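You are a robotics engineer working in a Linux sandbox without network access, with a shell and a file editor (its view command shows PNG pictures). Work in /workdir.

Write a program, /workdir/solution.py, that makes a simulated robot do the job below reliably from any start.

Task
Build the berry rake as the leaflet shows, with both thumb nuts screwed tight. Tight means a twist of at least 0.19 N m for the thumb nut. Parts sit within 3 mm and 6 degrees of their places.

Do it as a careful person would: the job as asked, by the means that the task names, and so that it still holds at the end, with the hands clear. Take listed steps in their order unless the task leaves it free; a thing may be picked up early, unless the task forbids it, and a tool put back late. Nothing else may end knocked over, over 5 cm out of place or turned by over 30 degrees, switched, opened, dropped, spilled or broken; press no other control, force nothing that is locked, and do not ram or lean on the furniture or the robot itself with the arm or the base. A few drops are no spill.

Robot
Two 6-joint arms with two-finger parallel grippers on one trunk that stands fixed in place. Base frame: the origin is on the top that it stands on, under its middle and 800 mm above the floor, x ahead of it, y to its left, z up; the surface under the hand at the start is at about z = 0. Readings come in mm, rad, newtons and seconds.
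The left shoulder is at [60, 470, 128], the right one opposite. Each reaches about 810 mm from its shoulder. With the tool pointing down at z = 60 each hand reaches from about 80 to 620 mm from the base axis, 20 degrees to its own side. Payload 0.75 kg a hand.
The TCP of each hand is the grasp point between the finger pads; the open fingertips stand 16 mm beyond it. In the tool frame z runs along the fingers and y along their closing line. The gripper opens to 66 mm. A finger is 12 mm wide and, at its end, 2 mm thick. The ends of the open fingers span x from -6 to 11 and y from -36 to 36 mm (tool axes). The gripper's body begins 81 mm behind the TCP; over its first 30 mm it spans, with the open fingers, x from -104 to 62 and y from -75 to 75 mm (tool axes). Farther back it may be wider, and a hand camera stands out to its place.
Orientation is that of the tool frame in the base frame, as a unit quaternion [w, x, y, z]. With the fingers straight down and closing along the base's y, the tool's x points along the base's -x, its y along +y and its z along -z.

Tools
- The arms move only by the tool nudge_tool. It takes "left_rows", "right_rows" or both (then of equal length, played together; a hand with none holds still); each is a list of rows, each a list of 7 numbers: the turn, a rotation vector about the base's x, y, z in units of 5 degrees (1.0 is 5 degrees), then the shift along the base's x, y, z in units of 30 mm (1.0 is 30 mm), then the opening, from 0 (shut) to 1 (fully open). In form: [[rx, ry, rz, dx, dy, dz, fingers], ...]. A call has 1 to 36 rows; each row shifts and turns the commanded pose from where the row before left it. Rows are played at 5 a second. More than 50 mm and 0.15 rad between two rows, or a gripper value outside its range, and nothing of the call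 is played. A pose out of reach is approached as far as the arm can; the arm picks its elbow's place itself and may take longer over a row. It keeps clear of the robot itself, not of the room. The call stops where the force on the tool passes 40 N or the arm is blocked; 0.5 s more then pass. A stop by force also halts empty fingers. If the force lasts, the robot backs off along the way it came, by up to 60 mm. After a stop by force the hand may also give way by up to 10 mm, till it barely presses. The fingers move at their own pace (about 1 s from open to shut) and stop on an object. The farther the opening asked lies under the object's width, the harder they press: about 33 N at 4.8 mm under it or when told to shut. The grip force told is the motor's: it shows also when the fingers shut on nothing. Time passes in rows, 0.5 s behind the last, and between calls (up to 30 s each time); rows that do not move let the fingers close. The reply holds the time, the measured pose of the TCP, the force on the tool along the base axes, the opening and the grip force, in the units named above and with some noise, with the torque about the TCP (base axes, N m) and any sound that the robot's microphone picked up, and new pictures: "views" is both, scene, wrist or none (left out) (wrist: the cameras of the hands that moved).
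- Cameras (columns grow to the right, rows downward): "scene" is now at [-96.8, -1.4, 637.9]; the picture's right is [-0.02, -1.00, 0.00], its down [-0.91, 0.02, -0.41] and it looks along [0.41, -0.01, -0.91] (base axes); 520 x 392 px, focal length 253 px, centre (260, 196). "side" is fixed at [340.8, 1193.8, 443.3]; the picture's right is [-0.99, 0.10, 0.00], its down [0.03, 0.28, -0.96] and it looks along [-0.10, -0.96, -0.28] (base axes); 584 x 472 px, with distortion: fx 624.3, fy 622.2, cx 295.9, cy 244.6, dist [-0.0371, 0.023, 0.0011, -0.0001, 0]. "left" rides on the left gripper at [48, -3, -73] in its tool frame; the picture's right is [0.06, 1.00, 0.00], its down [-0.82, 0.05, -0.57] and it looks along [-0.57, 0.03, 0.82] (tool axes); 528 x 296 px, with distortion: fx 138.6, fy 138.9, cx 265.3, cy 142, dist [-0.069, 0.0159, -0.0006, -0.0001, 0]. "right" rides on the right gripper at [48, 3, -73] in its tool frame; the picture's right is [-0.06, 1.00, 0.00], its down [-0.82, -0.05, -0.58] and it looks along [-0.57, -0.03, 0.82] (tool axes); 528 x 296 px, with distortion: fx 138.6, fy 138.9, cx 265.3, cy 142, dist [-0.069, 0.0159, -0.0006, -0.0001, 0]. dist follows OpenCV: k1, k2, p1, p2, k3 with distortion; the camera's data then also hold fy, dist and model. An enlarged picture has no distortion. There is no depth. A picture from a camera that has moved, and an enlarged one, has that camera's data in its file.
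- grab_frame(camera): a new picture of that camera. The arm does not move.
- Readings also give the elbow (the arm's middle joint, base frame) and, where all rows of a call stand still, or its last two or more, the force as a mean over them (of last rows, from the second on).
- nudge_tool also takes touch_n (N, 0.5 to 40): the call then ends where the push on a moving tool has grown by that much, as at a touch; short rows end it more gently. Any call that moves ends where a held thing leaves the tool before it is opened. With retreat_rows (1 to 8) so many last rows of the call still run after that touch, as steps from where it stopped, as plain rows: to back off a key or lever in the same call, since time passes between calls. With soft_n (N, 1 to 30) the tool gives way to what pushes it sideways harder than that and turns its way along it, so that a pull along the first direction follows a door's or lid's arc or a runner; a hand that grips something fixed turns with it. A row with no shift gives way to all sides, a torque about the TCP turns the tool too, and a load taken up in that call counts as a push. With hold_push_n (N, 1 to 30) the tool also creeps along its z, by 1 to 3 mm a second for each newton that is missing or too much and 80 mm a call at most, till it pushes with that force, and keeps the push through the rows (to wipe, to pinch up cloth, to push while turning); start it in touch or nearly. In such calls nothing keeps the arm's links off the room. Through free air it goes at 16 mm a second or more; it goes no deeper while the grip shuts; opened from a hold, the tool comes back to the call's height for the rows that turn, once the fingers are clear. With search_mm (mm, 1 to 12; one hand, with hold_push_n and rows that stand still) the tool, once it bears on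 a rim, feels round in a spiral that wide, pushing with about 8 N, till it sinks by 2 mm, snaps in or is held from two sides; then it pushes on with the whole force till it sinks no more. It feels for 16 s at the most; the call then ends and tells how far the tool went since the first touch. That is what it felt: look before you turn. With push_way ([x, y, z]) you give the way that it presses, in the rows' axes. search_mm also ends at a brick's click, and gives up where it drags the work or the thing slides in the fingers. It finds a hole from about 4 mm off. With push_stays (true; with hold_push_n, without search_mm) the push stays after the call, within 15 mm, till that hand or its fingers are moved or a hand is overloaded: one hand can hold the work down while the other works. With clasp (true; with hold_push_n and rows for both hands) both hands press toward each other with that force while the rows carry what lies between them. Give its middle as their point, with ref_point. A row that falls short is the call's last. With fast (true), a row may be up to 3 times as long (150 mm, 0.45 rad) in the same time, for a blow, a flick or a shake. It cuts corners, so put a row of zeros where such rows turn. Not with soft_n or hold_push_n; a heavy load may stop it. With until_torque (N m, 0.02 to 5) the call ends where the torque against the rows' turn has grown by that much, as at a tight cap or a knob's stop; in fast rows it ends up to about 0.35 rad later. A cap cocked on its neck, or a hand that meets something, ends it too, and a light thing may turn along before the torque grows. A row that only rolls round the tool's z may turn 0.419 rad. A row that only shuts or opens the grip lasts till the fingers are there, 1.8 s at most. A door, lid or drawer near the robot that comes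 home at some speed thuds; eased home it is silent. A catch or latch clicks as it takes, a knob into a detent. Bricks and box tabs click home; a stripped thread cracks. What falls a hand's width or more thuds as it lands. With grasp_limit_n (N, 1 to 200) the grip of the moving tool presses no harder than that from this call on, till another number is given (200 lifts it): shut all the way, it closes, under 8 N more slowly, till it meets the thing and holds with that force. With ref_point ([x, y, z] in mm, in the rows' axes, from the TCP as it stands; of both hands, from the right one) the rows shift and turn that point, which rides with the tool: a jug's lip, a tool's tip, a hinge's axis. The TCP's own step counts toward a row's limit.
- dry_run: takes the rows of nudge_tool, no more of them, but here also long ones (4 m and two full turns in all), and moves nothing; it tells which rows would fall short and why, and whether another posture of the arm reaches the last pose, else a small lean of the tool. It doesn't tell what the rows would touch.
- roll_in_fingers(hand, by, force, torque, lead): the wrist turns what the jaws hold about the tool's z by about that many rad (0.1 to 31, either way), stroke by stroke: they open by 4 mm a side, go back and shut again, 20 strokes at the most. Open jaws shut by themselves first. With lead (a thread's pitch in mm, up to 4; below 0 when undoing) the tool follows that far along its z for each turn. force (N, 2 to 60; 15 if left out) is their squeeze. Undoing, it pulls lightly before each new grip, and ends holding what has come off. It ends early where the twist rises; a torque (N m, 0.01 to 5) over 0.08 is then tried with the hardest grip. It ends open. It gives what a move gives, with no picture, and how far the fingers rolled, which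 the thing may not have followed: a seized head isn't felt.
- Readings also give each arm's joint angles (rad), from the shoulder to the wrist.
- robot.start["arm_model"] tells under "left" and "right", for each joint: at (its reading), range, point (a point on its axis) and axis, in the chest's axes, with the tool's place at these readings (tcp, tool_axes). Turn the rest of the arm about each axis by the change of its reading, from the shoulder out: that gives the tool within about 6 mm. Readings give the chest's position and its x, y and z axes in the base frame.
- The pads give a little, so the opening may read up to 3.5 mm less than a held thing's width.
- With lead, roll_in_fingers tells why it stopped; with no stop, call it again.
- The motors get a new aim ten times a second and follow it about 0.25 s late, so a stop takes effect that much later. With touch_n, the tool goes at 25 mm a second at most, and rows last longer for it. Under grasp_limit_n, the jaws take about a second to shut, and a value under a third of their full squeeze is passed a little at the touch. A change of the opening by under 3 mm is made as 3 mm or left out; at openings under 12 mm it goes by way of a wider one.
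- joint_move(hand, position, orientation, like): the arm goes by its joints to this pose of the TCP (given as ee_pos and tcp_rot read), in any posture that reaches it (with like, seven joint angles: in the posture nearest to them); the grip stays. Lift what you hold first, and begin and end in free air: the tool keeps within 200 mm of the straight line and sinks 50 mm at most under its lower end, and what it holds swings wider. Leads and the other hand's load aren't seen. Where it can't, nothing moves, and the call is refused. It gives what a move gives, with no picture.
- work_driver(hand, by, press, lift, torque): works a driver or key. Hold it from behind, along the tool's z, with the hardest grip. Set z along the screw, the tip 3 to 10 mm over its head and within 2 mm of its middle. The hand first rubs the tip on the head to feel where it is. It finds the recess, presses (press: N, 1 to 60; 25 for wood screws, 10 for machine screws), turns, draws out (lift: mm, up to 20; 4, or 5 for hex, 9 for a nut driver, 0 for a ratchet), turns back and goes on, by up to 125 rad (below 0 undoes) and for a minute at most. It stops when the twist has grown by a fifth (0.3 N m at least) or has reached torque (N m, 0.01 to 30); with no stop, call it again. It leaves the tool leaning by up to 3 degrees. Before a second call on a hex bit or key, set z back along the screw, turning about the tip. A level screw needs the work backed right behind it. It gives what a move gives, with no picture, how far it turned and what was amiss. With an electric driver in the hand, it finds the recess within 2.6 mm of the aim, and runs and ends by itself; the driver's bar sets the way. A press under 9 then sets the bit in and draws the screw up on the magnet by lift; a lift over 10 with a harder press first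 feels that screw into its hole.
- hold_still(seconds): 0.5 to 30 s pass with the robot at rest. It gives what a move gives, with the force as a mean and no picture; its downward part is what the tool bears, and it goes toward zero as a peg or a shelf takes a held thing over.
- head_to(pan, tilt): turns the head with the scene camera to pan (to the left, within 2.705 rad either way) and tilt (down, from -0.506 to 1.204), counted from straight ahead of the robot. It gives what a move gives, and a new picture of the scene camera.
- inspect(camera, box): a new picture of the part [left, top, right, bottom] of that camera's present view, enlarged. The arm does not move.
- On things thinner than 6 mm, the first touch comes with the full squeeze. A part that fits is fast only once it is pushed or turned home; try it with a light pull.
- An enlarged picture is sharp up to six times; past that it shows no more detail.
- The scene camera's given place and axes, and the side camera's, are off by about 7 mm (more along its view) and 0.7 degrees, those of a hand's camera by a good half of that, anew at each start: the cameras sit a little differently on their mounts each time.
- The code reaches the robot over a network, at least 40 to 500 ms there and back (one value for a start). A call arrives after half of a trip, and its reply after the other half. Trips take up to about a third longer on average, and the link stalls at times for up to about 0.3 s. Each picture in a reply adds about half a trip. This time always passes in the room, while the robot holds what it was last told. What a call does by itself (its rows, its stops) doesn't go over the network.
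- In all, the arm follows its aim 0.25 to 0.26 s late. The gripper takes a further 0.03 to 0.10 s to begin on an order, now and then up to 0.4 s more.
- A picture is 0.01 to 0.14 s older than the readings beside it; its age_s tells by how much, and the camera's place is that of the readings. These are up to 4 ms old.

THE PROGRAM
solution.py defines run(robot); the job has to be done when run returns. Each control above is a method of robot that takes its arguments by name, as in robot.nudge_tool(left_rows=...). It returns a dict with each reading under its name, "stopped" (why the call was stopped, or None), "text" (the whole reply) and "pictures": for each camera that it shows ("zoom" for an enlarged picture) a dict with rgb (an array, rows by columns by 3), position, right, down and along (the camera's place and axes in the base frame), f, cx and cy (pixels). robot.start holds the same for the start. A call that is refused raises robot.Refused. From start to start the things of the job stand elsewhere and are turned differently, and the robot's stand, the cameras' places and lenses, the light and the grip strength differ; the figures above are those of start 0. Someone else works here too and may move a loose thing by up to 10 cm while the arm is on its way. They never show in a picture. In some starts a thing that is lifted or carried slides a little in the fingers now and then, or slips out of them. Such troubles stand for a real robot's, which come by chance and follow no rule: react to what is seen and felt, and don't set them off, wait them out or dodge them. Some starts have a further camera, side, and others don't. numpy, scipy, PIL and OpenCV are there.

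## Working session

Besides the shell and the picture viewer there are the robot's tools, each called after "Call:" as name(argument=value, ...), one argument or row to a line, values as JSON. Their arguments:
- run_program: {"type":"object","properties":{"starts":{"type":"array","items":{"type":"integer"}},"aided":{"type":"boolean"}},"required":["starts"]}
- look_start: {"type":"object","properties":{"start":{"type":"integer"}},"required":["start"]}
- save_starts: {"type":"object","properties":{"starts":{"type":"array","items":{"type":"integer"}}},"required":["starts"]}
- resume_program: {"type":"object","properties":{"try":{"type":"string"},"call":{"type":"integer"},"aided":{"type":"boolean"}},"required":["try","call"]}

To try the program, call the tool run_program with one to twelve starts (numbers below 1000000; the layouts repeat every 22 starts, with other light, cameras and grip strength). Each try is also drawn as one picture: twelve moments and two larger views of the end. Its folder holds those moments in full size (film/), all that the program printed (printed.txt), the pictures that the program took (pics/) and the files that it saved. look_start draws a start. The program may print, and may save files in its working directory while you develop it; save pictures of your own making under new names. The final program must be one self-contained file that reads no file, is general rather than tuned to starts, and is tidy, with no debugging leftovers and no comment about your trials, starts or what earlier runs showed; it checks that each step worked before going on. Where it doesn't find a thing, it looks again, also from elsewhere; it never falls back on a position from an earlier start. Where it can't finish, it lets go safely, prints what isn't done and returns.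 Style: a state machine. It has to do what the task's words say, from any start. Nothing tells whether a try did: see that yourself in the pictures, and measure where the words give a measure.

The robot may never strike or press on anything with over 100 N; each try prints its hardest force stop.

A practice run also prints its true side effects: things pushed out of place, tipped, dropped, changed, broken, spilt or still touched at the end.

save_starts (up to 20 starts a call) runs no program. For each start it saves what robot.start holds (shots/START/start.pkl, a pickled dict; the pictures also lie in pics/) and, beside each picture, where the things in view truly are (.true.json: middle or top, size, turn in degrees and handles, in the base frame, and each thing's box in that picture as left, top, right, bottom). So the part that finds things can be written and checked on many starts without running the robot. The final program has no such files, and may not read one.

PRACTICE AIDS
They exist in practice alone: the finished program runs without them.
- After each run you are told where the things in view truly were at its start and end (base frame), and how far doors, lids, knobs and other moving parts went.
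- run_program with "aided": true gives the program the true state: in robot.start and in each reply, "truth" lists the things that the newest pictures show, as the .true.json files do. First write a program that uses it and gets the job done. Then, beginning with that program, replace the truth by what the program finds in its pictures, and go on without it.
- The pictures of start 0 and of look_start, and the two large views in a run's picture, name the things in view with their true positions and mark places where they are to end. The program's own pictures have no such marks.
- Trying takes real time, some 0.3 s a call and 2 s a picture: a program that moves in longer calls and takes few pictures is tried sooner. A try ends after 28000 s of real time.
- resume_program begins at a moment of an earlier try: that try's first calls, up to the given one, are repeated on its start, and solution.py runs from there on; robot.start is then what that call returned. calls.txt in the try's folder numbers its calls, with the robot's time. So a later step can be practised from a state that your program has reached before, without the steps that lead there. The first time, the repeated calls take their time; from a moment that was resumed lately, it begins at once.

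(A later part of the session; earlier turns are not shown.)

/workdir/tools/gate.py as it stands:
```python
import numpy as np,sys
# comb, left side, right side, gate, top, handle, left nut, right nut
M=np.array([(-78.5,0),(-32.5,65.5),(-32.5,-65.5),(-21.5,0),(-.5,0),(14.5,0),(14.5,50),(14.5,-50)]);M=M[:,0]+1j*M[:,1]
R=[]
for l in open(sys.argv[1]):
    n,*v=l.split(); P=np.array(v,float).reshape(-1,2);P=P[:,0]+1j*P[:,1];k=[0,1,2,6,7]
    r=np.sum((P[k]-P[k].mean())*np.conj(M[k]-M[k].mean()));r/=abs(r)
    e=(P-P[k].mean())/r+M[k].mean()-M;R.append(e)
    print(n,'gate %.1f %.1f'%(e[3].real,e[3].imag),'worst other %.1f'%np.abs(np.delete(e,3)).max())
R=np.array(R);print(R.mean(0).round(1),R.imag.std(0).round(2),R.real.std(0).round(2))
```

Call:
run_program(
  starts=[155,156,157,158,159,160,161,162,163,164],
)

```text
start 155: the program ran to its end; ended at 1357 s after 962 calls; force stops 0; side effects: none; picture: runs/058_start155/film.png
truly, at the start (base frame, mm): steel comb middle [227.0, -75.0, 20.0], turned -90.0 degrees; red side middle [383.0, -15.0, 41.0], turned -90.0 degrees; red side middle [328.0, -15.0, 41.0], turned -90.0 degrees; blue gate middle [223.0, -405.0, 30.0], turned -90.0 degrees; top board middle [363.0, -427.0, 28.0], turned -90.0 degrees; rake handle middle [346.0, -555.0, 42.0], turned 0.0 degrees; thumb nut middle [263.0, 126.0, 8.0], turned 93.0 degrees; thumb nut middle [287.0, 8.0, 21.0], turned -174.0 degrees; berry rake leaflet middle [525.0, -355.0, 133.0], turned -90.0 degrees; rake body middle [331.0, -255.0, 62.0], turned -90.0 degrees; rake parts board middle [298.0, -255.0, 15.0], turned -90.0 degrees; pouch top middle [519.0, 143.0, 127.0]; mycorrhizae pouch middle [459.0, 178.0, 54.0], turned -121.0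 degrees; worm castings sack middle [643.0, 29.0, 106.0], turned -125.0 degrees; ball of twine middle [326.0, 346.0, 35.0], turned -88.0 degrees; small spray bottle middle [270.0, -685.0, 112.0], turned 110.0 degrees
truly, at the end (base frame, mm): steel comb middle [255.0, -245.0, 30.0], turned -93.0 degrees; red side middle [305.0, -182.0, 51.0], turned -3.0 degrees; red side middle [298.0, -313.0, 51.0], turned -3.0 degrees; blue gate middle [313.0, -248.0, 60.0], turned -93.0 degrees; top board middle [333.0, -249.0, 84.0], turned -92.0 degrees; rake handle middle [348.0, -249.0, 118.0], turned -93.0 degrees; thumb nut middle [351.0, -200.0, 103.0], turned 16.0 degrees; thumb nut middle [345.0, -300.0, 102.0], turned 5.0 degrees; small spray bottle middle [270.0, -685.0, 112.0], turned 110.0 degrees; potting scoop middle [215.0, 364.0, 21.0], turned -91.0 degrees; ball of twine middle [326.0, 346.0, 35.0], turned -88.0 degrees; plant label middle [328.0, 435.0, 1.0], turned -90.0 degrees; measuring jug middle [475.0, 440.0, 73.0], turned 0.0 degrees; rake body middle [333.0, -249.0, 62.0], turned -93.0 degrees; rake parts board middle [298.0, -255.0, 15.0], turned -90.0 degrees; berry rake leaflet middle [525.0, -355.0, 133.0], turned -90.0 degrees
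pick: the comb is not where it was
the comb sits 1.0 mm and 0.3 degrees off its place
the near side sits 0.8 mm and 0.4 degrees off its place
the far side sits 0.9 mm and 0.6 degrees off its place
the gate sits 0.7 mm and 0.4 degrees off its place
the top sits 0.3 mm and 0.4 degrees off its place
the handle sits 0.7 mm and 0.1 degrees off its place
the first nut sits 0.8 mm and 0.3 degrees off its place
the right nut is tight, 0.1 mm over its place
the second nut sits 1.0 mm and 0.1 degrees off its place
the left nut is tight, -0.0 mm over its place
the gate hangs 0.1 mm off the middle
the rake is built and both nuts are tight

start 156: the program ran to its end; ended at 1624 s after 1067 calls; force stops 0; side effects: none; picture: runs/058_start156/film.png
truly, at the start (base frame, mm): steel comb middle [263.0, 45.0, 20.0], turned -90.0 degrees; red side middle [383.0, 135.0, 41.0], turned -90.0 degrees; red side middle [328.0, 135.0, 41.0], turned -90.0 degrees; blue gate middle [223.0, -255.0, 30.0], turned -90.0 degrees; top board middle [363.0, -277.0, 28.0], turned -90.0 degrees; rake handle middle [346.0, -405.0, 42.0], turned 0.0 degrees; thumb nut middle [169.0, 158.0, 8.0], turned -155.0 degrees; thumb nut middle [318.0, 278.0, 8.0], turned -63.0 degrees; rake body middle [330.0, -105.0, 62.0], turned -90.0 degrees; rake parts board middle [298.0, -105.0, 15.0], turned -90.0 degrees; berry rake leaflet middle [525.0, -205.0, 133.0], turned -90.0 degrees; pouch top middle [519.0, 293.0, 127.0]; mycorrhizae pouch middle [459.0, 328.0, 54.0], turned -121.0 degrees; worm castings sack middle [643.0, 179.0, 106.0], turned -125.0 degrees; ball of twine middle [335.0, 480.0, 35.0], turned -90.0 degrees; potting scoop middle [218.0, 455.0, 21.0], turned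 -94.0 degrees
truly, at the end (base frame, mm): steel comb middle [253.0, -97.0, 30.0], turned -92.0 degrees; red side middle [301.0, -34.0, 51.0], turned -1.0 degrees; red side middle [297.0, -164.0, 51.0], turned -2.0 degrees; blue gate middle [310.0, -98.0, 60.0], turned -92.0 degrees; top board middle [331.0, -100.0, 84.0], turned -91.0 degrees; rake handle middle [346.0, -100.0, 118.0], turned -91.0 degrees; thumb nut middle [344.0, -150.0, 102.0], turned 43.0 degrees; thumb nut middle [347.0, -50.0, 103.0], turned 86.0 degrees; small spray bottle middle [270.0, -535.0, 112.0], turned 110.0 degrees; potting scoop middle [218.0, 455.0, 21.0], turned -94.0 degrees; ball of twine middle [335.0, 480.0, 35.0], turned -90.0 degrees; plant label middle [328.0, 585.0, 1.0], turned -90.0 degrees; measuring jug middle [475.0, 590.0, 73.0], turned 0.0 degrees; mycorrhizae pouch middle [459.0, 328.0, 54.0], turned -121.0 degrees; pouch top middle [519.0, 293.0, 127.0]; measuring spoon middle [510.0, 456.0, 4.0], turned -25.0 degrees
truly, parts that move: small spray bottle trigger turns from 0 (shut) to 20 (open) degrees: -0 at the start, -0 to -0 on the way, -0 at the end
the comb sits 0.7 mm and 0.4 degrees off its place
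the near side sits 1.0 mm and 0.2 degrees off its place
the near side sits 0.8 mm and 0.4 degrees off its place
the far side sits 0.9 mm and 0.4 degrees off its place
the gate sits 0.9 mm and 0.3 degrees off its place
the top sits 0.3 mm and 0.5 degrees off its place
the handle sits 0.4 mm and 0.3 degrees off its place
the first nut sits 0.7 mm and 0.1 degrees off its place
the right nut is tight, 0.0 mm over its place
the second nut sits 1.1 mm and 0.2 degrees off its place
the left nut is tight, 0.8 mm over its place
the gate hangs 1.2 mm off the middle
the rake is built and both nuts are tight

start 157: the program ran to its end; ended at 1774 s after 1100 calls; force stops 0; side effects: none; picture: runs/058_start157/film.png
truly, at the start (base frame, mm): steel comb middle [216.0, 124.0, 20.0], turned 98.0 degrees; red side middle [383.0, 185.0, 41.0], turned -90.0 degrees; red side middle [328.0, 185.0, 41.0], turned -90.0 degrees; blue gate middle [223.0, -205.0, 30.0], turned -90.0 degrees; top board middle [363.0, -227.0, 28.0], turned -90.0 degrees; rake handle middle [346.0, -355.0, 42.0], turned 0.0 degrees; thumb nut middle [249.0, 288.0, 21.0], turned -153.0 degrees; thumb nut middle [245.0, 345.0, 8.0], turned 45.0 degrees; pouch top middle [519.0, 343.0, 127.0]; rake body middle [331.0, -55.0, 62.0], turned -90.0 degrees; rake parts board middle [298.0, -55.0, 15.0], turned -90.0 degrees; mycorrhizae pouch middle [459.0, 378.0, 54.0], turned -121.0 degrees; berry rake leaflet middle [525.0, -155.0, 133.0], turned -90.0 degrees; worm castings sack middle [643.0, 229.0, 106.0], turned -125.0 degrees; sack top middle [704.0, 205.0, 332.0]; ball of twine middle [316.0, 535.0, 35.0], turned -95.0 degrees
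truly, at the end (base frame, mm): steel comb middle [247.0, -35.0, 30.0], turned -91.0 degrees; red side middle [295.0, 30.0, 51.0], turned -1.0 degrees; red side middle [292.0, -101.0, 51.0], turned -1.0 degrees; blue gate middle [304.0, -35.0, 60.0], turned -91.0 degrees; top board middle [325.0, -36.0, 84.0], turned -90.0 degrees; rake handle middle [340.0, -36.0, 118.0], turned -91.0 degrees; thumb nut middle [341.0, 14.0, 103.0], turned -69.0 degrees; thumb nut middle [339.0, -86.0, 102.0], turned -178.0 degrees; small spray bottle trigger middle [280.0, -514.0, 180.0], turned to -0.0 degrees (shut 0.0, open 20.0); small spray bottle middle [270.0, -485.0, 112.0], turned 110.0 degrees; ball of twine middle [316.0, 535.0, 35.0], turned -95.0 degrees; potting scoop middle [212.0, 636.0, 21.0], turned -93.0 degrees; mycorrhizae pouch middle [459.0, 378.0, 54.0], turned -121.0 degrees; plant label middle [328.0, 635.0, 1.0], turned -90.0 degrees; pouch top middle [519.0, 343.0, 127.0]; measuring jug middle [475.0, 640.0, 73.0], turned 0.0 degrees
truly, parts that move: small spray bottle trigger turns from 0 (shut) to 20 (open) degrees: -0 at the start, -0 to -0 on the way, -0 at the end
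the comb sits 0.5 mm and 0.6 degrees off its place
the near side sits 0.8 mm and 0.8 degrees off its place
the near side sits 1.7 mm and 0.6 degrees off its place
the far side sits 0.8 mm and 0.5 degrees off its place
the gate sits 1.1 mm and 0.5 degrees off its place
the top sits 0.8 mm and 0.2 degrees off its place
the handle sits 0.5 mm and 0.3 degrees off its place
the first nut sits 0.8 mm and 0.2 degrees off its place
the right nut is tight, 0.2 mm over its place
the second nut sits 1.0 mm and 0.4 degrees off its place
the left nut is tight, 0.4 mm over its place
the gate hangs 0.6 mm off the middle
the rake is built and both nuts are tight

start 158: the simulator could not run this start; take another

start 159: the program ran to its end; ended at 1338 s after 1036 calls; force stops 0; side effects: none; picture: runs/058_start159/film.png
truly, at the start (base frame, mm): steel comb middle [236.0, -4.0, 20.0], turned -10.0 degrees; red side middle [383.0, 85.0, 41.0], turned -90.0 degrees; red side middle [328.0, 85.0, 41.0], turned -90.0 degrees; blue gate middle [223.0, -305.0, 30.0], turned -90.0 degrees; top board middle [363.0, -327.0, 28.0], turned -90.0 degrees; rake handle middle [346.0, -455.0, 42.0], turned 0.0 degrees; thumb nut middle [174.0, 114.0, 11.0], turned 175.0 degrees; thumb nut middle [128.0, 72.0, 8.0], turned 140.0 degrees; rake body middle [330.0, -155.0, 62.0], turned -90.0 degrees; pouch top middle [519.0, 243.0, 127.0]; berry rake leaflet middle [525.0, -255.0, 133.0], turned -90.0 degrees; rake parts board middle [298.0, -155.0, 15.0], turned -90.0 degrees; mycorrhizae pouch middle [459.0, 278.0, 54.0], turned -121.0 degrees; worm castings sack middle [643.0, 129.0, 106.0], turned -125.0 degrees; ball of twine middle [314.0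, 433.0, 35.0], turned -94.0 degrees; small spray bottle middle [270.0, -585.0, 112.0], turned 110.0 degrees
truly, at the end (base frame, mm): steel comb middle [253.0, -143.0, 30.0], turned -94.0 degrees; red side middle [303.0, -81.0, 51.0], turned -4.0 degrees; red side middle [293.0, -212.0, 51.0], turned -4.0 degrees; blue gate middle [310.0, -147.0, 60.0], turned -94.0 degrees; top board middle [330.0, -149.0, 84.0], turned -94.0 degrees; rake handle middle [345.0, -150.0, 118.0], turned -94.0 degrees; thumb nut middle [349.0, -100.0, 103.0], turned 113.0 degrees; thumb nut middle [341.0, -200.0, 102.0], turned -116.0 degrees; small spray bottle trigger middle [280.0, -614.0, 180.0], turned to -0.0 degrees (shut 0.0, open 20.0); small spray bottle middle [270.0, -585.0, 112.0], turned 110.0 degrees; ball of twine middle [314.0, 433.0, 35.0], turned -94.0 degrees; potting scoop middle [222.0, 462.0, 21.0], turned -90.0 degrees; plant label middle [328.0, 535.0, 1.0], turned -90.0 degrees; measuring jug middle [475.0, 540.0, 73.0], turned 0.0 degrees; mycorrhizae pouch middle [459.0, 278.0, 54.0], turned -121.0 degrees; pouch top middle [519.0, 243.0, 127.0]
truly, parts that move: small spray bottle trigger turns from 0 (shut) to 20 (open) degrees: -0 at the start, -0 to -0 on the way, -0 at the end
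the comb sits 0.9 mm and 0.7 degrees off its place
the near side sits 0.2 mm and 0.4 degrees off its place
the far side sits 0.8 mm and 0.5 degrees off its place
the gate sits 1.5 mm and 0.7 degrees off its place
the top sits 0.9 mm and 0.7 degrees off its place
the handle sits 0.8 mm and 0.4 degrees off its place
the first nut sits 0.6 mm and 0.2 degrees off its place
the right nut is tight, -0.2 mm over its place
the second nut sits 0.6 mm and 0.1 degrees off its place
the left nut is tight, 0.2 mm over its place
the gate hangs 2.5 mm off the middle
the gate hangs 0.2 mm off the middle
the rake is built and both nuts are tight

start 160: the program ran to its end; ended at 1379 s after 1113 calls; force stops 0; side effects: none; picture: runs/058_start160/film.png
truly, at the start (base frame, mm): steel comb middle [150.0, 203.0, 12.0], turned -92.0 degrees; red side middle [383.0, 185.0, 41.0], turned -90.0 degrees; red side middle [328.0, 185.0, 41.0], turned -90.0 degrees; blue gate middle [223.0, -205.0, 30.0], turned -90.0 degrees; top board middle [363.0, -227.0, 28.0], turned -90.0 degrees; rake handle middle [346.0, -355.0, 42.0], turned 0.0 degrees; thumb nut middle [271.0, 293.0, 21.0], turned -51.0 degrees; thumb nut middle [278.0, 99.0, 21.0], turned 29.0 degrees; rake body middle [330.0, -55.0, 62.0], turned -90.0 degrees; rake parts board middle [298.0, -55.0, 15.0], turned -90.0 degrees; berry rake leaflet middle [525.0, -155.0, 133.0], turned -90.0 degrees; pouch top middle [519.0, 343.0, 127.0]; mycorrhizae pouch middle [459.0, 378.0, 54.0], turned -121.0 degrees; ball of twine middle [316.0, 525.0, 35.0], turned -93.0 degrees; worm castings sack middle [643.0, 229.0, 106.0], turned -125.0 degrees; sack top middle [704.0, 205.0, 332.0]
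truly, at the end (base frame, mm): steel comb middle [253.0, -43.0, 30.0], turned -91.0 degrees; red side middle [300.0, 22.0, 51.0], turned -1.0 degrees; red side middle [298.0, -109.0, 51.0], turned -1.0 degrees; blue gate middle [310.0, -45.0, 60.0], turned -91.0 degrees; top board middle [332.0, -44.0, 84.0], turned -91.0 degrees; rake handle middle [346.0, -44.0, 118.0], turned -91.0 degrees; thumb nut middle [345.0, -94.0, 102.0], turned 67.0 degrees; thumb nut middle [347.0, 6.0, 103.0], turned -153.0 degrees; small spray bottle trigger middle [280.0, -514.0, 180.0], turned to -0.0 degrees (shut 0.0, open 20.0); small spray bottle middle [270.0, -485.0, 112.0], turned 110.0 degrees; ball of twine middle [316.0, 525.0, 35.0], turned -93.0 degrees; potting scoop middle [209.0, 598.0, 21.0], turned -92.0 degrees; plant label middle [325.0, 625.0, 1.0], turned -92.0 degrees; mycorrhizae pouch middle [459.0, 378.0, 54.0], turned -121.0 degrees; pouch top middle [519.0, 343.0, 127.0]; measuring jug middle [475.0, 640.0, 73.0], turned 0.0 degrees
truly, parts that move: small spray bottle trigger turns from 0 (shut) to 20 (open) degrees: -0 at the start, -0 to -0 on the way, -0 at the end
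the comb sits 0.9 mm and 0.7 degrees off its place
the near side sits 0.8 mm and 0.5 degrees off its place
the near side sits 0.8 mm and 0.2 degrees off its place
the far side sits 0.6 mm and 0.4 degrees off its place
the gate sits 1.3 mm and 0.4 degrees off its place
the top sits 0.7 mm and 0.4 degrees off its place
the handle sits 0.7 mm and 0.5 degrees off its place
pick: the fingers shut to 0.0 mm on the first nut
the first nut sits 0.8 mm and 0.2 degrees off its place
the right nut is tight, 0.2 mm over its place
the second nut sits 1.3 mm and 0.2 degrees off its place
the left nut is tight, 0.2 mm over its place
the gate hangs 1.0 mm off the middle
the rake is built and both nuts are tight

start 161: the program ran to its end; ended at 1467 s after 1033 calls; force stops 0; side effects: none; picture: runs/058_start161/film.png
truly, at the start (base frame, mm): steel comb middle [245.0, 39.0, 20.0], turned 10.0 degrees; red side middle [383.0, 85.0, 41.0], turned -90.0 degrees; red side middle [328.0, 85.0, 41.0], turned -90.0 degrees; blue gate middle [223.0, -305.0, 30.0], turned -90.0 degrees; top board middle [363.0, -327.0, 28.0], turned -90.0 degrees; rake handle middle [346.0, -455.0, 42.0], turned 0.0 degrees; thumb nut middle [154.0, 89.0, 8.0], turned 137.0 degrees; thumb nut middle [283.0, 171.0, 21.0], turned -5.0 degrees; rake body middle [330.0, -155.0, 62.0], turned -90.0 degrees; pouch top middle [519.0, 243.0, 127.0]; rake parts board middle [298.0, -155.0, 15.0], turned -90.0 degrees; mycorrhizae pouch middle [459.0, 278.0, 54.0], turned -121.0 degrees; berry rake leaflet middle [525.0, -255.0, 133.0], turned -90.0 degrees; worm castings sack middle [643.0, 129.0, 106.0], turned -125.0 degrees; sack top middle [704.0, 105.0, 332.0]; small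 spray bottle trigger middle [280.0, -614.0, 180.0], turned to -0.0 degrees (shut 0.0, open 20.0)
truly, at the end (base frame, mm): steel comb middle [249.0, -144.0, 30.0], turned -95.0 degrees; red side middle [302.0, -83.0, 51.0], turned -5.0 degrees; red side middle [289.0, -213.0, 51.0], turned -5.0 degrees; blue gate middle [306.0, -148.0, 60.0], turned -96.0 degrees; top board middle [327.0, -150.0, 84.0], turned -95.0 degrees; rake handle middle [343.0, -152.0, 118.0], turned -95.0 degrees; thumb nut middle [338.0, -202.0, 102.0], turned -117.0 degrees; thumb nut middle [347.0, -102.0, 103.0], turned -163.0 degrees; small spray bottle trigger middle [280.0, -614.0, 180.0], turned to -0.0 degrees (shut 0.0, open 20.0); small spray bottle middle [270.0, -585.0, 112.0], turned 110.0 degrees; potting scoop middle [229.0, 423.0, 21.0], turned -93.0 degrees; ball of twine middle [331.0, 440.0, 35.0], turned -93.0 degrees; plant label middle [328.0, 535.0, 1.0], turned -90.0 degrees; measuring jug middle [475.0, 540.0, 73.0], turned 0.0 degrees; mycorrhizae pouch middle [459.0, 278.0, 54.0], turned -121.0 degrees; pouch top middle [519.0, 243.0, 127.0]
truly, parts that move: small spray bottle trigger turns from 0 (shut) to 20 (open) degrees: -0 at the start, -0 to -0 on the way, -0 at the end
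the comb sits 1.2 mm and 0.6 degrees off its place
the near side sits 0.2 mm and 0.4 degrees off its place
the far side sits 0.5 mm and 0.3 degrees off its place
the gate sits 0.6 mm and 0.5 degrees off its place
the top sits 1.0 mm and 0.2 degrees off its place
the handle sits 0.8 mm and 0.1 degrees off its place
the second nut sits 0.7 mm and 0.2 degrees off its place
the right nut is tight, 0.1 mm over its place
the first nut sits 1.1 mm and 0.2 degrees off its place
the left nut is tight, 0.7 mm over its place
the gate hangs 0.4 mm off the middle
the rake is built and both nuts are tight

start 162: the program ran to its end; ended at 1285 s after 955 calls; force stops 0; side effects: none; picture: runs/058_start162/film.png
truly, at the start (base frame, mm): steel comb middle [238.0, 2.0, 20.0], turned 109.0 degrees; red side middle [383.0, 85.0, 41.0], turned -90.0 degrees; red side middle [328.0, 85.0, 41.0], turned -90.0 degrees; blue gate middle [223.0, -305.0, 30.0], turned -90.0 degrees; top board middle [363.0, -327.0, 28.0], turned -90.0 degrees; rake handle middle [346.0, -455.0, 42.0], turned 0.0 degrees; thumb nut middle [287.0, 158.0, 21.0], turned 81.0 degrees; thumb nut middle [265.0, 251.0, 8.0], turned 29.0 degrees; rake body middle [331.0, -155.0, 62.0], turned -90.0 degrees; rake parts board middle [298.0, -155.0, 15.0], turned -90.0 degrees; pouch top middle [519.0, 243.0, 127.0]; berry rake leaflet middle [525.0, -255.0, 133.0], turned -90.0 degrees; mycorrhizae pouch middle [459.0, 278.0, 54.0], turned -121.0 degrees; worm castings sack middle [643.0, 129.0, 106.0], turned -125.0 degrees; sack top middle [704.0, 105.0, 332.0]; ball of twine middle [335.0, 430.0, 35.0], turned -90.0 degrees
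truly, at the end (base frame, mm): steel comb middle [245.0, -141.0, 30.0], turned -96.0 degrees; red side middle [298.0, -81.0, 51.0], turned -6.0 degrees; red side middle [284.0, -211.0, 51.0], turned -6.0 degrees; blue gate middle [301.0, -147.0, 60.0], turned -96.0 degrees; top board middle [323.0, -150.0, 84.0], turned -95.0 degrees; rake handle middle [338.0, -150.0, 118.0], turned -96.0 degrees; thumb nut middle [333.0, -201.0, 102.0], turned -3.0 degrees; thumb nut middle [343.0, -101.0, 103.0], turned 138.0 degrees; small spray bottle trigger middle [280.0, -614.0, 180.0], turned to -0.0 degrees (shut 0.0, open 20.0); small spray bottle middle [270.0, -585.0, 112.0], turned 110.0 degrees; potting scoop middle [223.0, 532.0, 21.0], turned -95.0 degrees; ball of twine middle [335.0, 430.0, 35.0], turned -90.0 degrees; plant label middle [328.0, 535.0, 1.0], turned -90.0 degrees; measuring jug middle [475.0, 540.0, 73.0], turned 0.0 degrees; mycorrhizae pouch middle [459.0, 278.0, 54.0], turned -121.0 degrees; pouch top middle [519.0, 243.0, 127.0]
truly, parts that move: small spray bottle trigger turns from 0 (shut) to 20 (open) degrees: -0 at the start, -0 to -0 on the way, -0 at the end
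the comb sits 1.1 mm and 0.8 degrees off its place
the near side sits 0.4 mm and 0.6 degrees off its place
the far side sits 1.6 mm and 0.4 degrees off its place
the gate sits 0.5 mm and 0.4 degrees off its place
the top sits 0.3 mm and 0.4 degrees off its place
the handle sits 1.1 mm and 0.2 degrees off its place
the first nut sits 1.0 mm and 0.2 degrees off its place
the right nut is tight, 0.2 mm over its place
the second nut sits 1.1 mm and 0.2 degrees off its place
the left nut is tight, 0.5 mm over its place
the gate hangs 0.3 mm off the middle
the rake is built and both nuts are tight

start 163: the program ran to its end; ended at 1343 s after 1017 calls; force stops 0; side effects: none; picture: runs/058_start163/film.png
truly, at the start (base frame, mm): steel comb middle [263.0, -55.0, 20.0], turned -90.0 degrees; red side middle [383.0, 35.0, 41.0], turned -90.0 degrees; red side middle [328.0, 35.0, 41.0], turned -90.0 degrees; blue gate middle [223.0, -355.0, 30.0], turned -90.0 degrees; top board middle [363.0, -377.0, 28.0], turned -90.0 degrees; rake handle middle [346.0, -505.0, 42.0], turned 0.0 degrees; thumb nut middle [169.0, 51.0, 13.0], turned -109.0 degrees; thumb nut middle [233.0, 167.0, 8.0], turned -20.0 degrees; berry rake leaflet middle [525.0, -305.0, 133.0], turned -90.0 degrees; rake body middle [330.0, -205.0, 62.0], turned -90.0 degrees; rake parts board middle [298.0, -205.0, 15.0], turned -90.0 degrees; pouch top middle [519.0, 193.0, 127.0]; mycorrhizae pouch middle [459.0, 228.0, 54.0], turned -121.0 degrees; small spray bottle middle [270.0, -635.0, 112.0], turned 110.0 degrees; worm castings sack middle [643.0, 79.0, 106.0], turned -125.0 degrees; watering can middle [660.0, -580.0, 151.0], turned 7.0 degrees
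truly, at the end (base frame, mm): steel comb middle [246.0, -194.0, 30.0], turned -95.0 degrees; red side middle [298.0, -134.0, 51.0], turned -5.0 degrees; red side middle [286.0, -264.0, 51.0], turned -5.0 degrees; blue gate middle [303.0, -200.0, 60.0], turned -96.0 degrees; top board middle [324.0, -202.0, 84.0], turned -95.0 degrees; rake handle middle [339.0, -203.0, 118.0], turned -95.0 degrees; thumb nut middle [343.0, -154.0, 103.0], turned 108.0 degrees; thumb nut middle [334.0, -253.0, 102.0], turned 92.0 degrees; small spray bottle middle [270.0, -635.0, 112.0], turned 110.0 degrees; potting scoop middle [213.0, 382.0, 21.0], turned -94.0 degrees; ball of twine middle [322.0, 367.0, 35.0], turned -90.0 degrees; plant label middle [328.0, 485.0, 1.0], turned -90.0 degrees; measuring jug middle [475.0, 490.0, 73.0], turned 0.0 degrees; rake body middle [324.0, -202.0, 62.0], turned -95.0 degrees; rake parts board middle [298.0, -205.0, 15.0], turned -90.0 degrees; berry rake leaflet middle [525.0, -305.0, 133.0], turned -90.0 degrees
the comb sits 1.1 mm and 0.6 degrees off its place
the near side sits 0.9 mm and 0.4 degrees off its place
the far side sits 0.5 mm and 0.4 degrees off its place
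the gate sits 1.2 mm and 0.8 degrees off its place
the top sits 1.0 mm and 0.3 degrees off its place
the handle sits 0.4 mm and 0.2 degrees off its place
the first nut sits 0.8 mm and 0.1 degrees off its place
the right nut is tight, 0.3 mm over its place
the second nut sits 0.8 mm and 0.1 degrees off its place
the left nut is tight, 0.4 mm over its place
the gate hangs 0.4 mm off the middle
the rake is built and both nuts are tight

start 164: the program ran to its end; ended at 1467 s after 1008 calls; force stops 0; side effects: none; picture: runs/058_start164/film.png
truly, at the start (base frame, mm): steel comb middle [230.0, -9.0, 20.0], turned 96.0 degrees; red side middle [383.0, -15.0, 41.0], turned -90.0 degrees; red side middle [328.0, -15.0, 41.0], turned -90.0 degrees; blue gate middle [223.0, -405.0, 30.0], turned -90.0 degrees; top board middle [363.0, -427.0, 28.0], turned -90.0 degrees; rake handle middle [346.0, -555.0, 42.0], turned 0.0 degrees; thumb nut middle [254.0, 142.0, 8.0], turned -137.0 degrees; thumb nut middle [290.0, 79.0, 21.0], turned -175.0 degrees; measuring jug middle [475.0, 440.0, 73.0], turned 0.0 degrees; rake body middle [330.0, -255.0, 62.0], turned -90.0 degrees; rake parts board middle [298.0, -255.0, 15.0], turned -90.0 degrees; plant label middle [328.0, 435.0, 1.0], turned -90.0 degrees; ball of twine middle [326.0, 342.0, 35.0], turned -94.0 degrees; berry rake leaflet middle [525.0, -355.0, 133.0], turned -90.0 degrees; dry leaf middle [426.0, 639.0, 2.0], turned -48.0 degrees; measuring spoon middle [510.0, 306.0, 4.0], turned -25.0 degrees
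truly, at the end (base frame, mm): steel comb middle [249.0, -244.0, 30.0], turned -94.0 degrees; red side middle [299.0, -181.0, 51.0], turned -4.0 degrees; red side middle [291.0, -312.0, 51.0], turned -4.0 degrees; blue gate middle [306.0, -247.0, 60.0], turned -94.0 degrees; top board middle [328.0, -249.0, 84.0], turned -94.0 degrees; rake handle middle [342.0, -249.0, 118.0], turned -94.0 degrees; thumb nut middle [345.0, -200.0, 103.0], turned 113.0 degrees; thumb nut middle [339.0, -300.0, 102.0], turned -87.0 degrees; small spray bottle middle [270.0, -685.0, 112.0], turned 110.0 degrees; potting scoop middle [217.0, 327.0, 21.0], turned -83.0 degrees; ball of twine middle [326.0, 342.0, 35.0], turned -94.0 degrees; plant label middle [328.0, 435.0, 1.0], turned -90.0 degrees; measuring jug middle [475.0, 440.0, 73.0], turned 0.0 degrees; rake body middle [327.0, -249.0, 62.0], turned -94.0 degrees; rake parts board middle [298.0, -255.0, 15.0], turned -90.0 degrees; grow bag rim middle [129.0, 836.0, 193.0]
the comb sits 0.7 mm and 0.6 degrees off its place
the near side sits 1.0 mm and 0.1 degrees off its place
the far side sits 1.2 mm and 0.8 degrees off its place
the gate sits 1.0 mm and 0.4 degrees off its place
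the top sits 1.0 mm and 0.3 degrees off its place
the handle sits 0.7 mm and 0.1 degrees off its place
the first nut sits 0.8 mm and 0.1 degrees off its place
the right nut is tight, 0.3 mm over its place
pick: the second nut is not where it was
the second nut sits 0.9 mm and 0.2 degrees off its place
the left nut is tight, 0.5 mm over its place
the gate hangs 0.2 mm off the middle
the rake is built and both nuts are tight
```

```bash
cd /workdir && cat > /tmp/g058.txt <<'E'
155 255 -245 305 -182 298 -313 313 -248 333 -249 348 -249 351 -200 345 -300
156 253 -97 301 -34 297 -164 310 -98 331 -100 346 -100 347 -50 344 -150
157 247 -35 295 30 292 -101 304 -35 325 -36 340 -36 341 14 339 -86
159 253 -143 303 -81 293 -212 310 -147 330 -149 345 -150 349 -100 341 -200
160 253 -43 300 22 298 -109 310 -45 332 -44 346 -44 347 6 345 -94
161 249 -144 302 -83 289 -213 306 -148 327 -150 343 -152 347 -102 338 -202
162 245 -141 298 -81 284 -211 301 -147 323 -150 338 -150 343 -101 333 -201
163 246 -194 298 -134 286 -264 303 -200 324 -202 339 -203 343 -154 334 -253
164 249 -244 299 -181 291 -312 306 -247 328 -249 342 -249 345 -200 339 -300
E
python3 tools/gate.py /tmp/g058.txt
for d in runs/057_* runs/058_*; do [ -f $d/solution.py ] && (cmp -s solution.py $d/solution.py || echo differs $d); done; echo compared
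grep -HE "^[a-z_]+: " runs/057_*/printed.txt runs/058_*/printed.txt | cut -c1-150; grep -l "the rake is built" runs/057_*/printed.txt runs/058_*/printed.txt | wc -l; tail -3 solution.py
```

```text
155 gate 0.8 0.1 worst other 1.1
156 gate 0.2 1.0 worst other 0.8
157 gate -0.2 0.6 worst other 0.6
159 gate 0.8 0.4 worst other 0.6
160 gate 0.0 -1.4 worst other 1.0
161 gate -0.5 0.9 worst other 0.9
162 gate -1.0 0.0 worst other 1.0
163 gate 0.2 -0.0 worst other 0.6
164 gate -0.0 0.5 worst other 1.1
[-0.1-0.j   0.1-0.1j  0. +0.j   0. +0.2j  0.2-0.j   0.1+0.5j -0. +0.1j
 -0. -0.j ] [0.3  0.31 0.14 0.67 0.38 0.34 0.26 0.2 ] [0.33 0.27 0.24 0.54 0.49 0.28 0.18 0.31]
compared
runs/057_start142/printed.txt:pick: the right arm was stopped: stopped in row 7 (right hand): the held thing left the tool; the commanded pose is now 
runs/057_start143/printed.txt:fit: the right arm was stopped: stopped in row 4 (right hand): the held thing left the tool; the commanded pose is now t
runs/057_start143/printed.txt:pick: the right arm was stopped: stopped in row 7 (right hand): the held thing left the tool; the commanded pose is now 
runs/057_start144/printed.txt:pick: the fingers did not get round the far side
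runs/057_start147/printed.txt:pick: the second nut is not where it was
runs/057_start149/printed.txt:pick: the comb is not where it was
runs/057_start149/printed.txt:fit: the right arm was stopped: stopped in row 3 (right hand): the held thing left the tool; the commanded pose is now t
runs/057_start150/printed.txt:pick: the second nut is not where it was
runs/057_start151/printed.txt:verify: the gate is not home
runs/058_start155/printed.txt:pick: the comb is not where it was
runs/058_start160/printed.txt:pick: the fingers shut to 0.0 mm on the first nut
runs/058_start164/printed.txt:pick: the second nut is not where it was
21

def run(robot):
    Job(robot).run()
```

View /workdir/runs/058_start164/film.png

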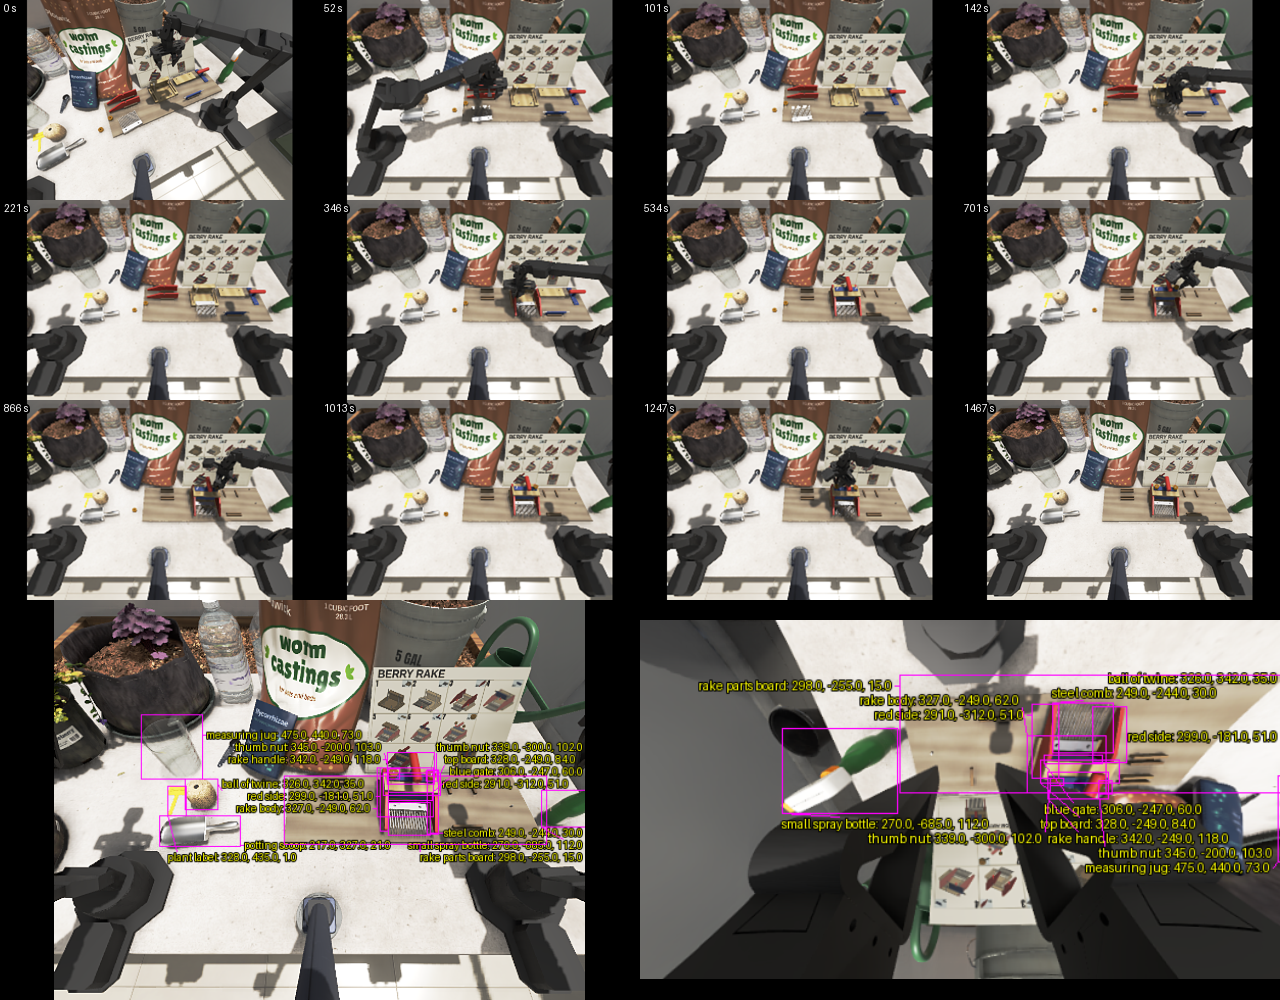

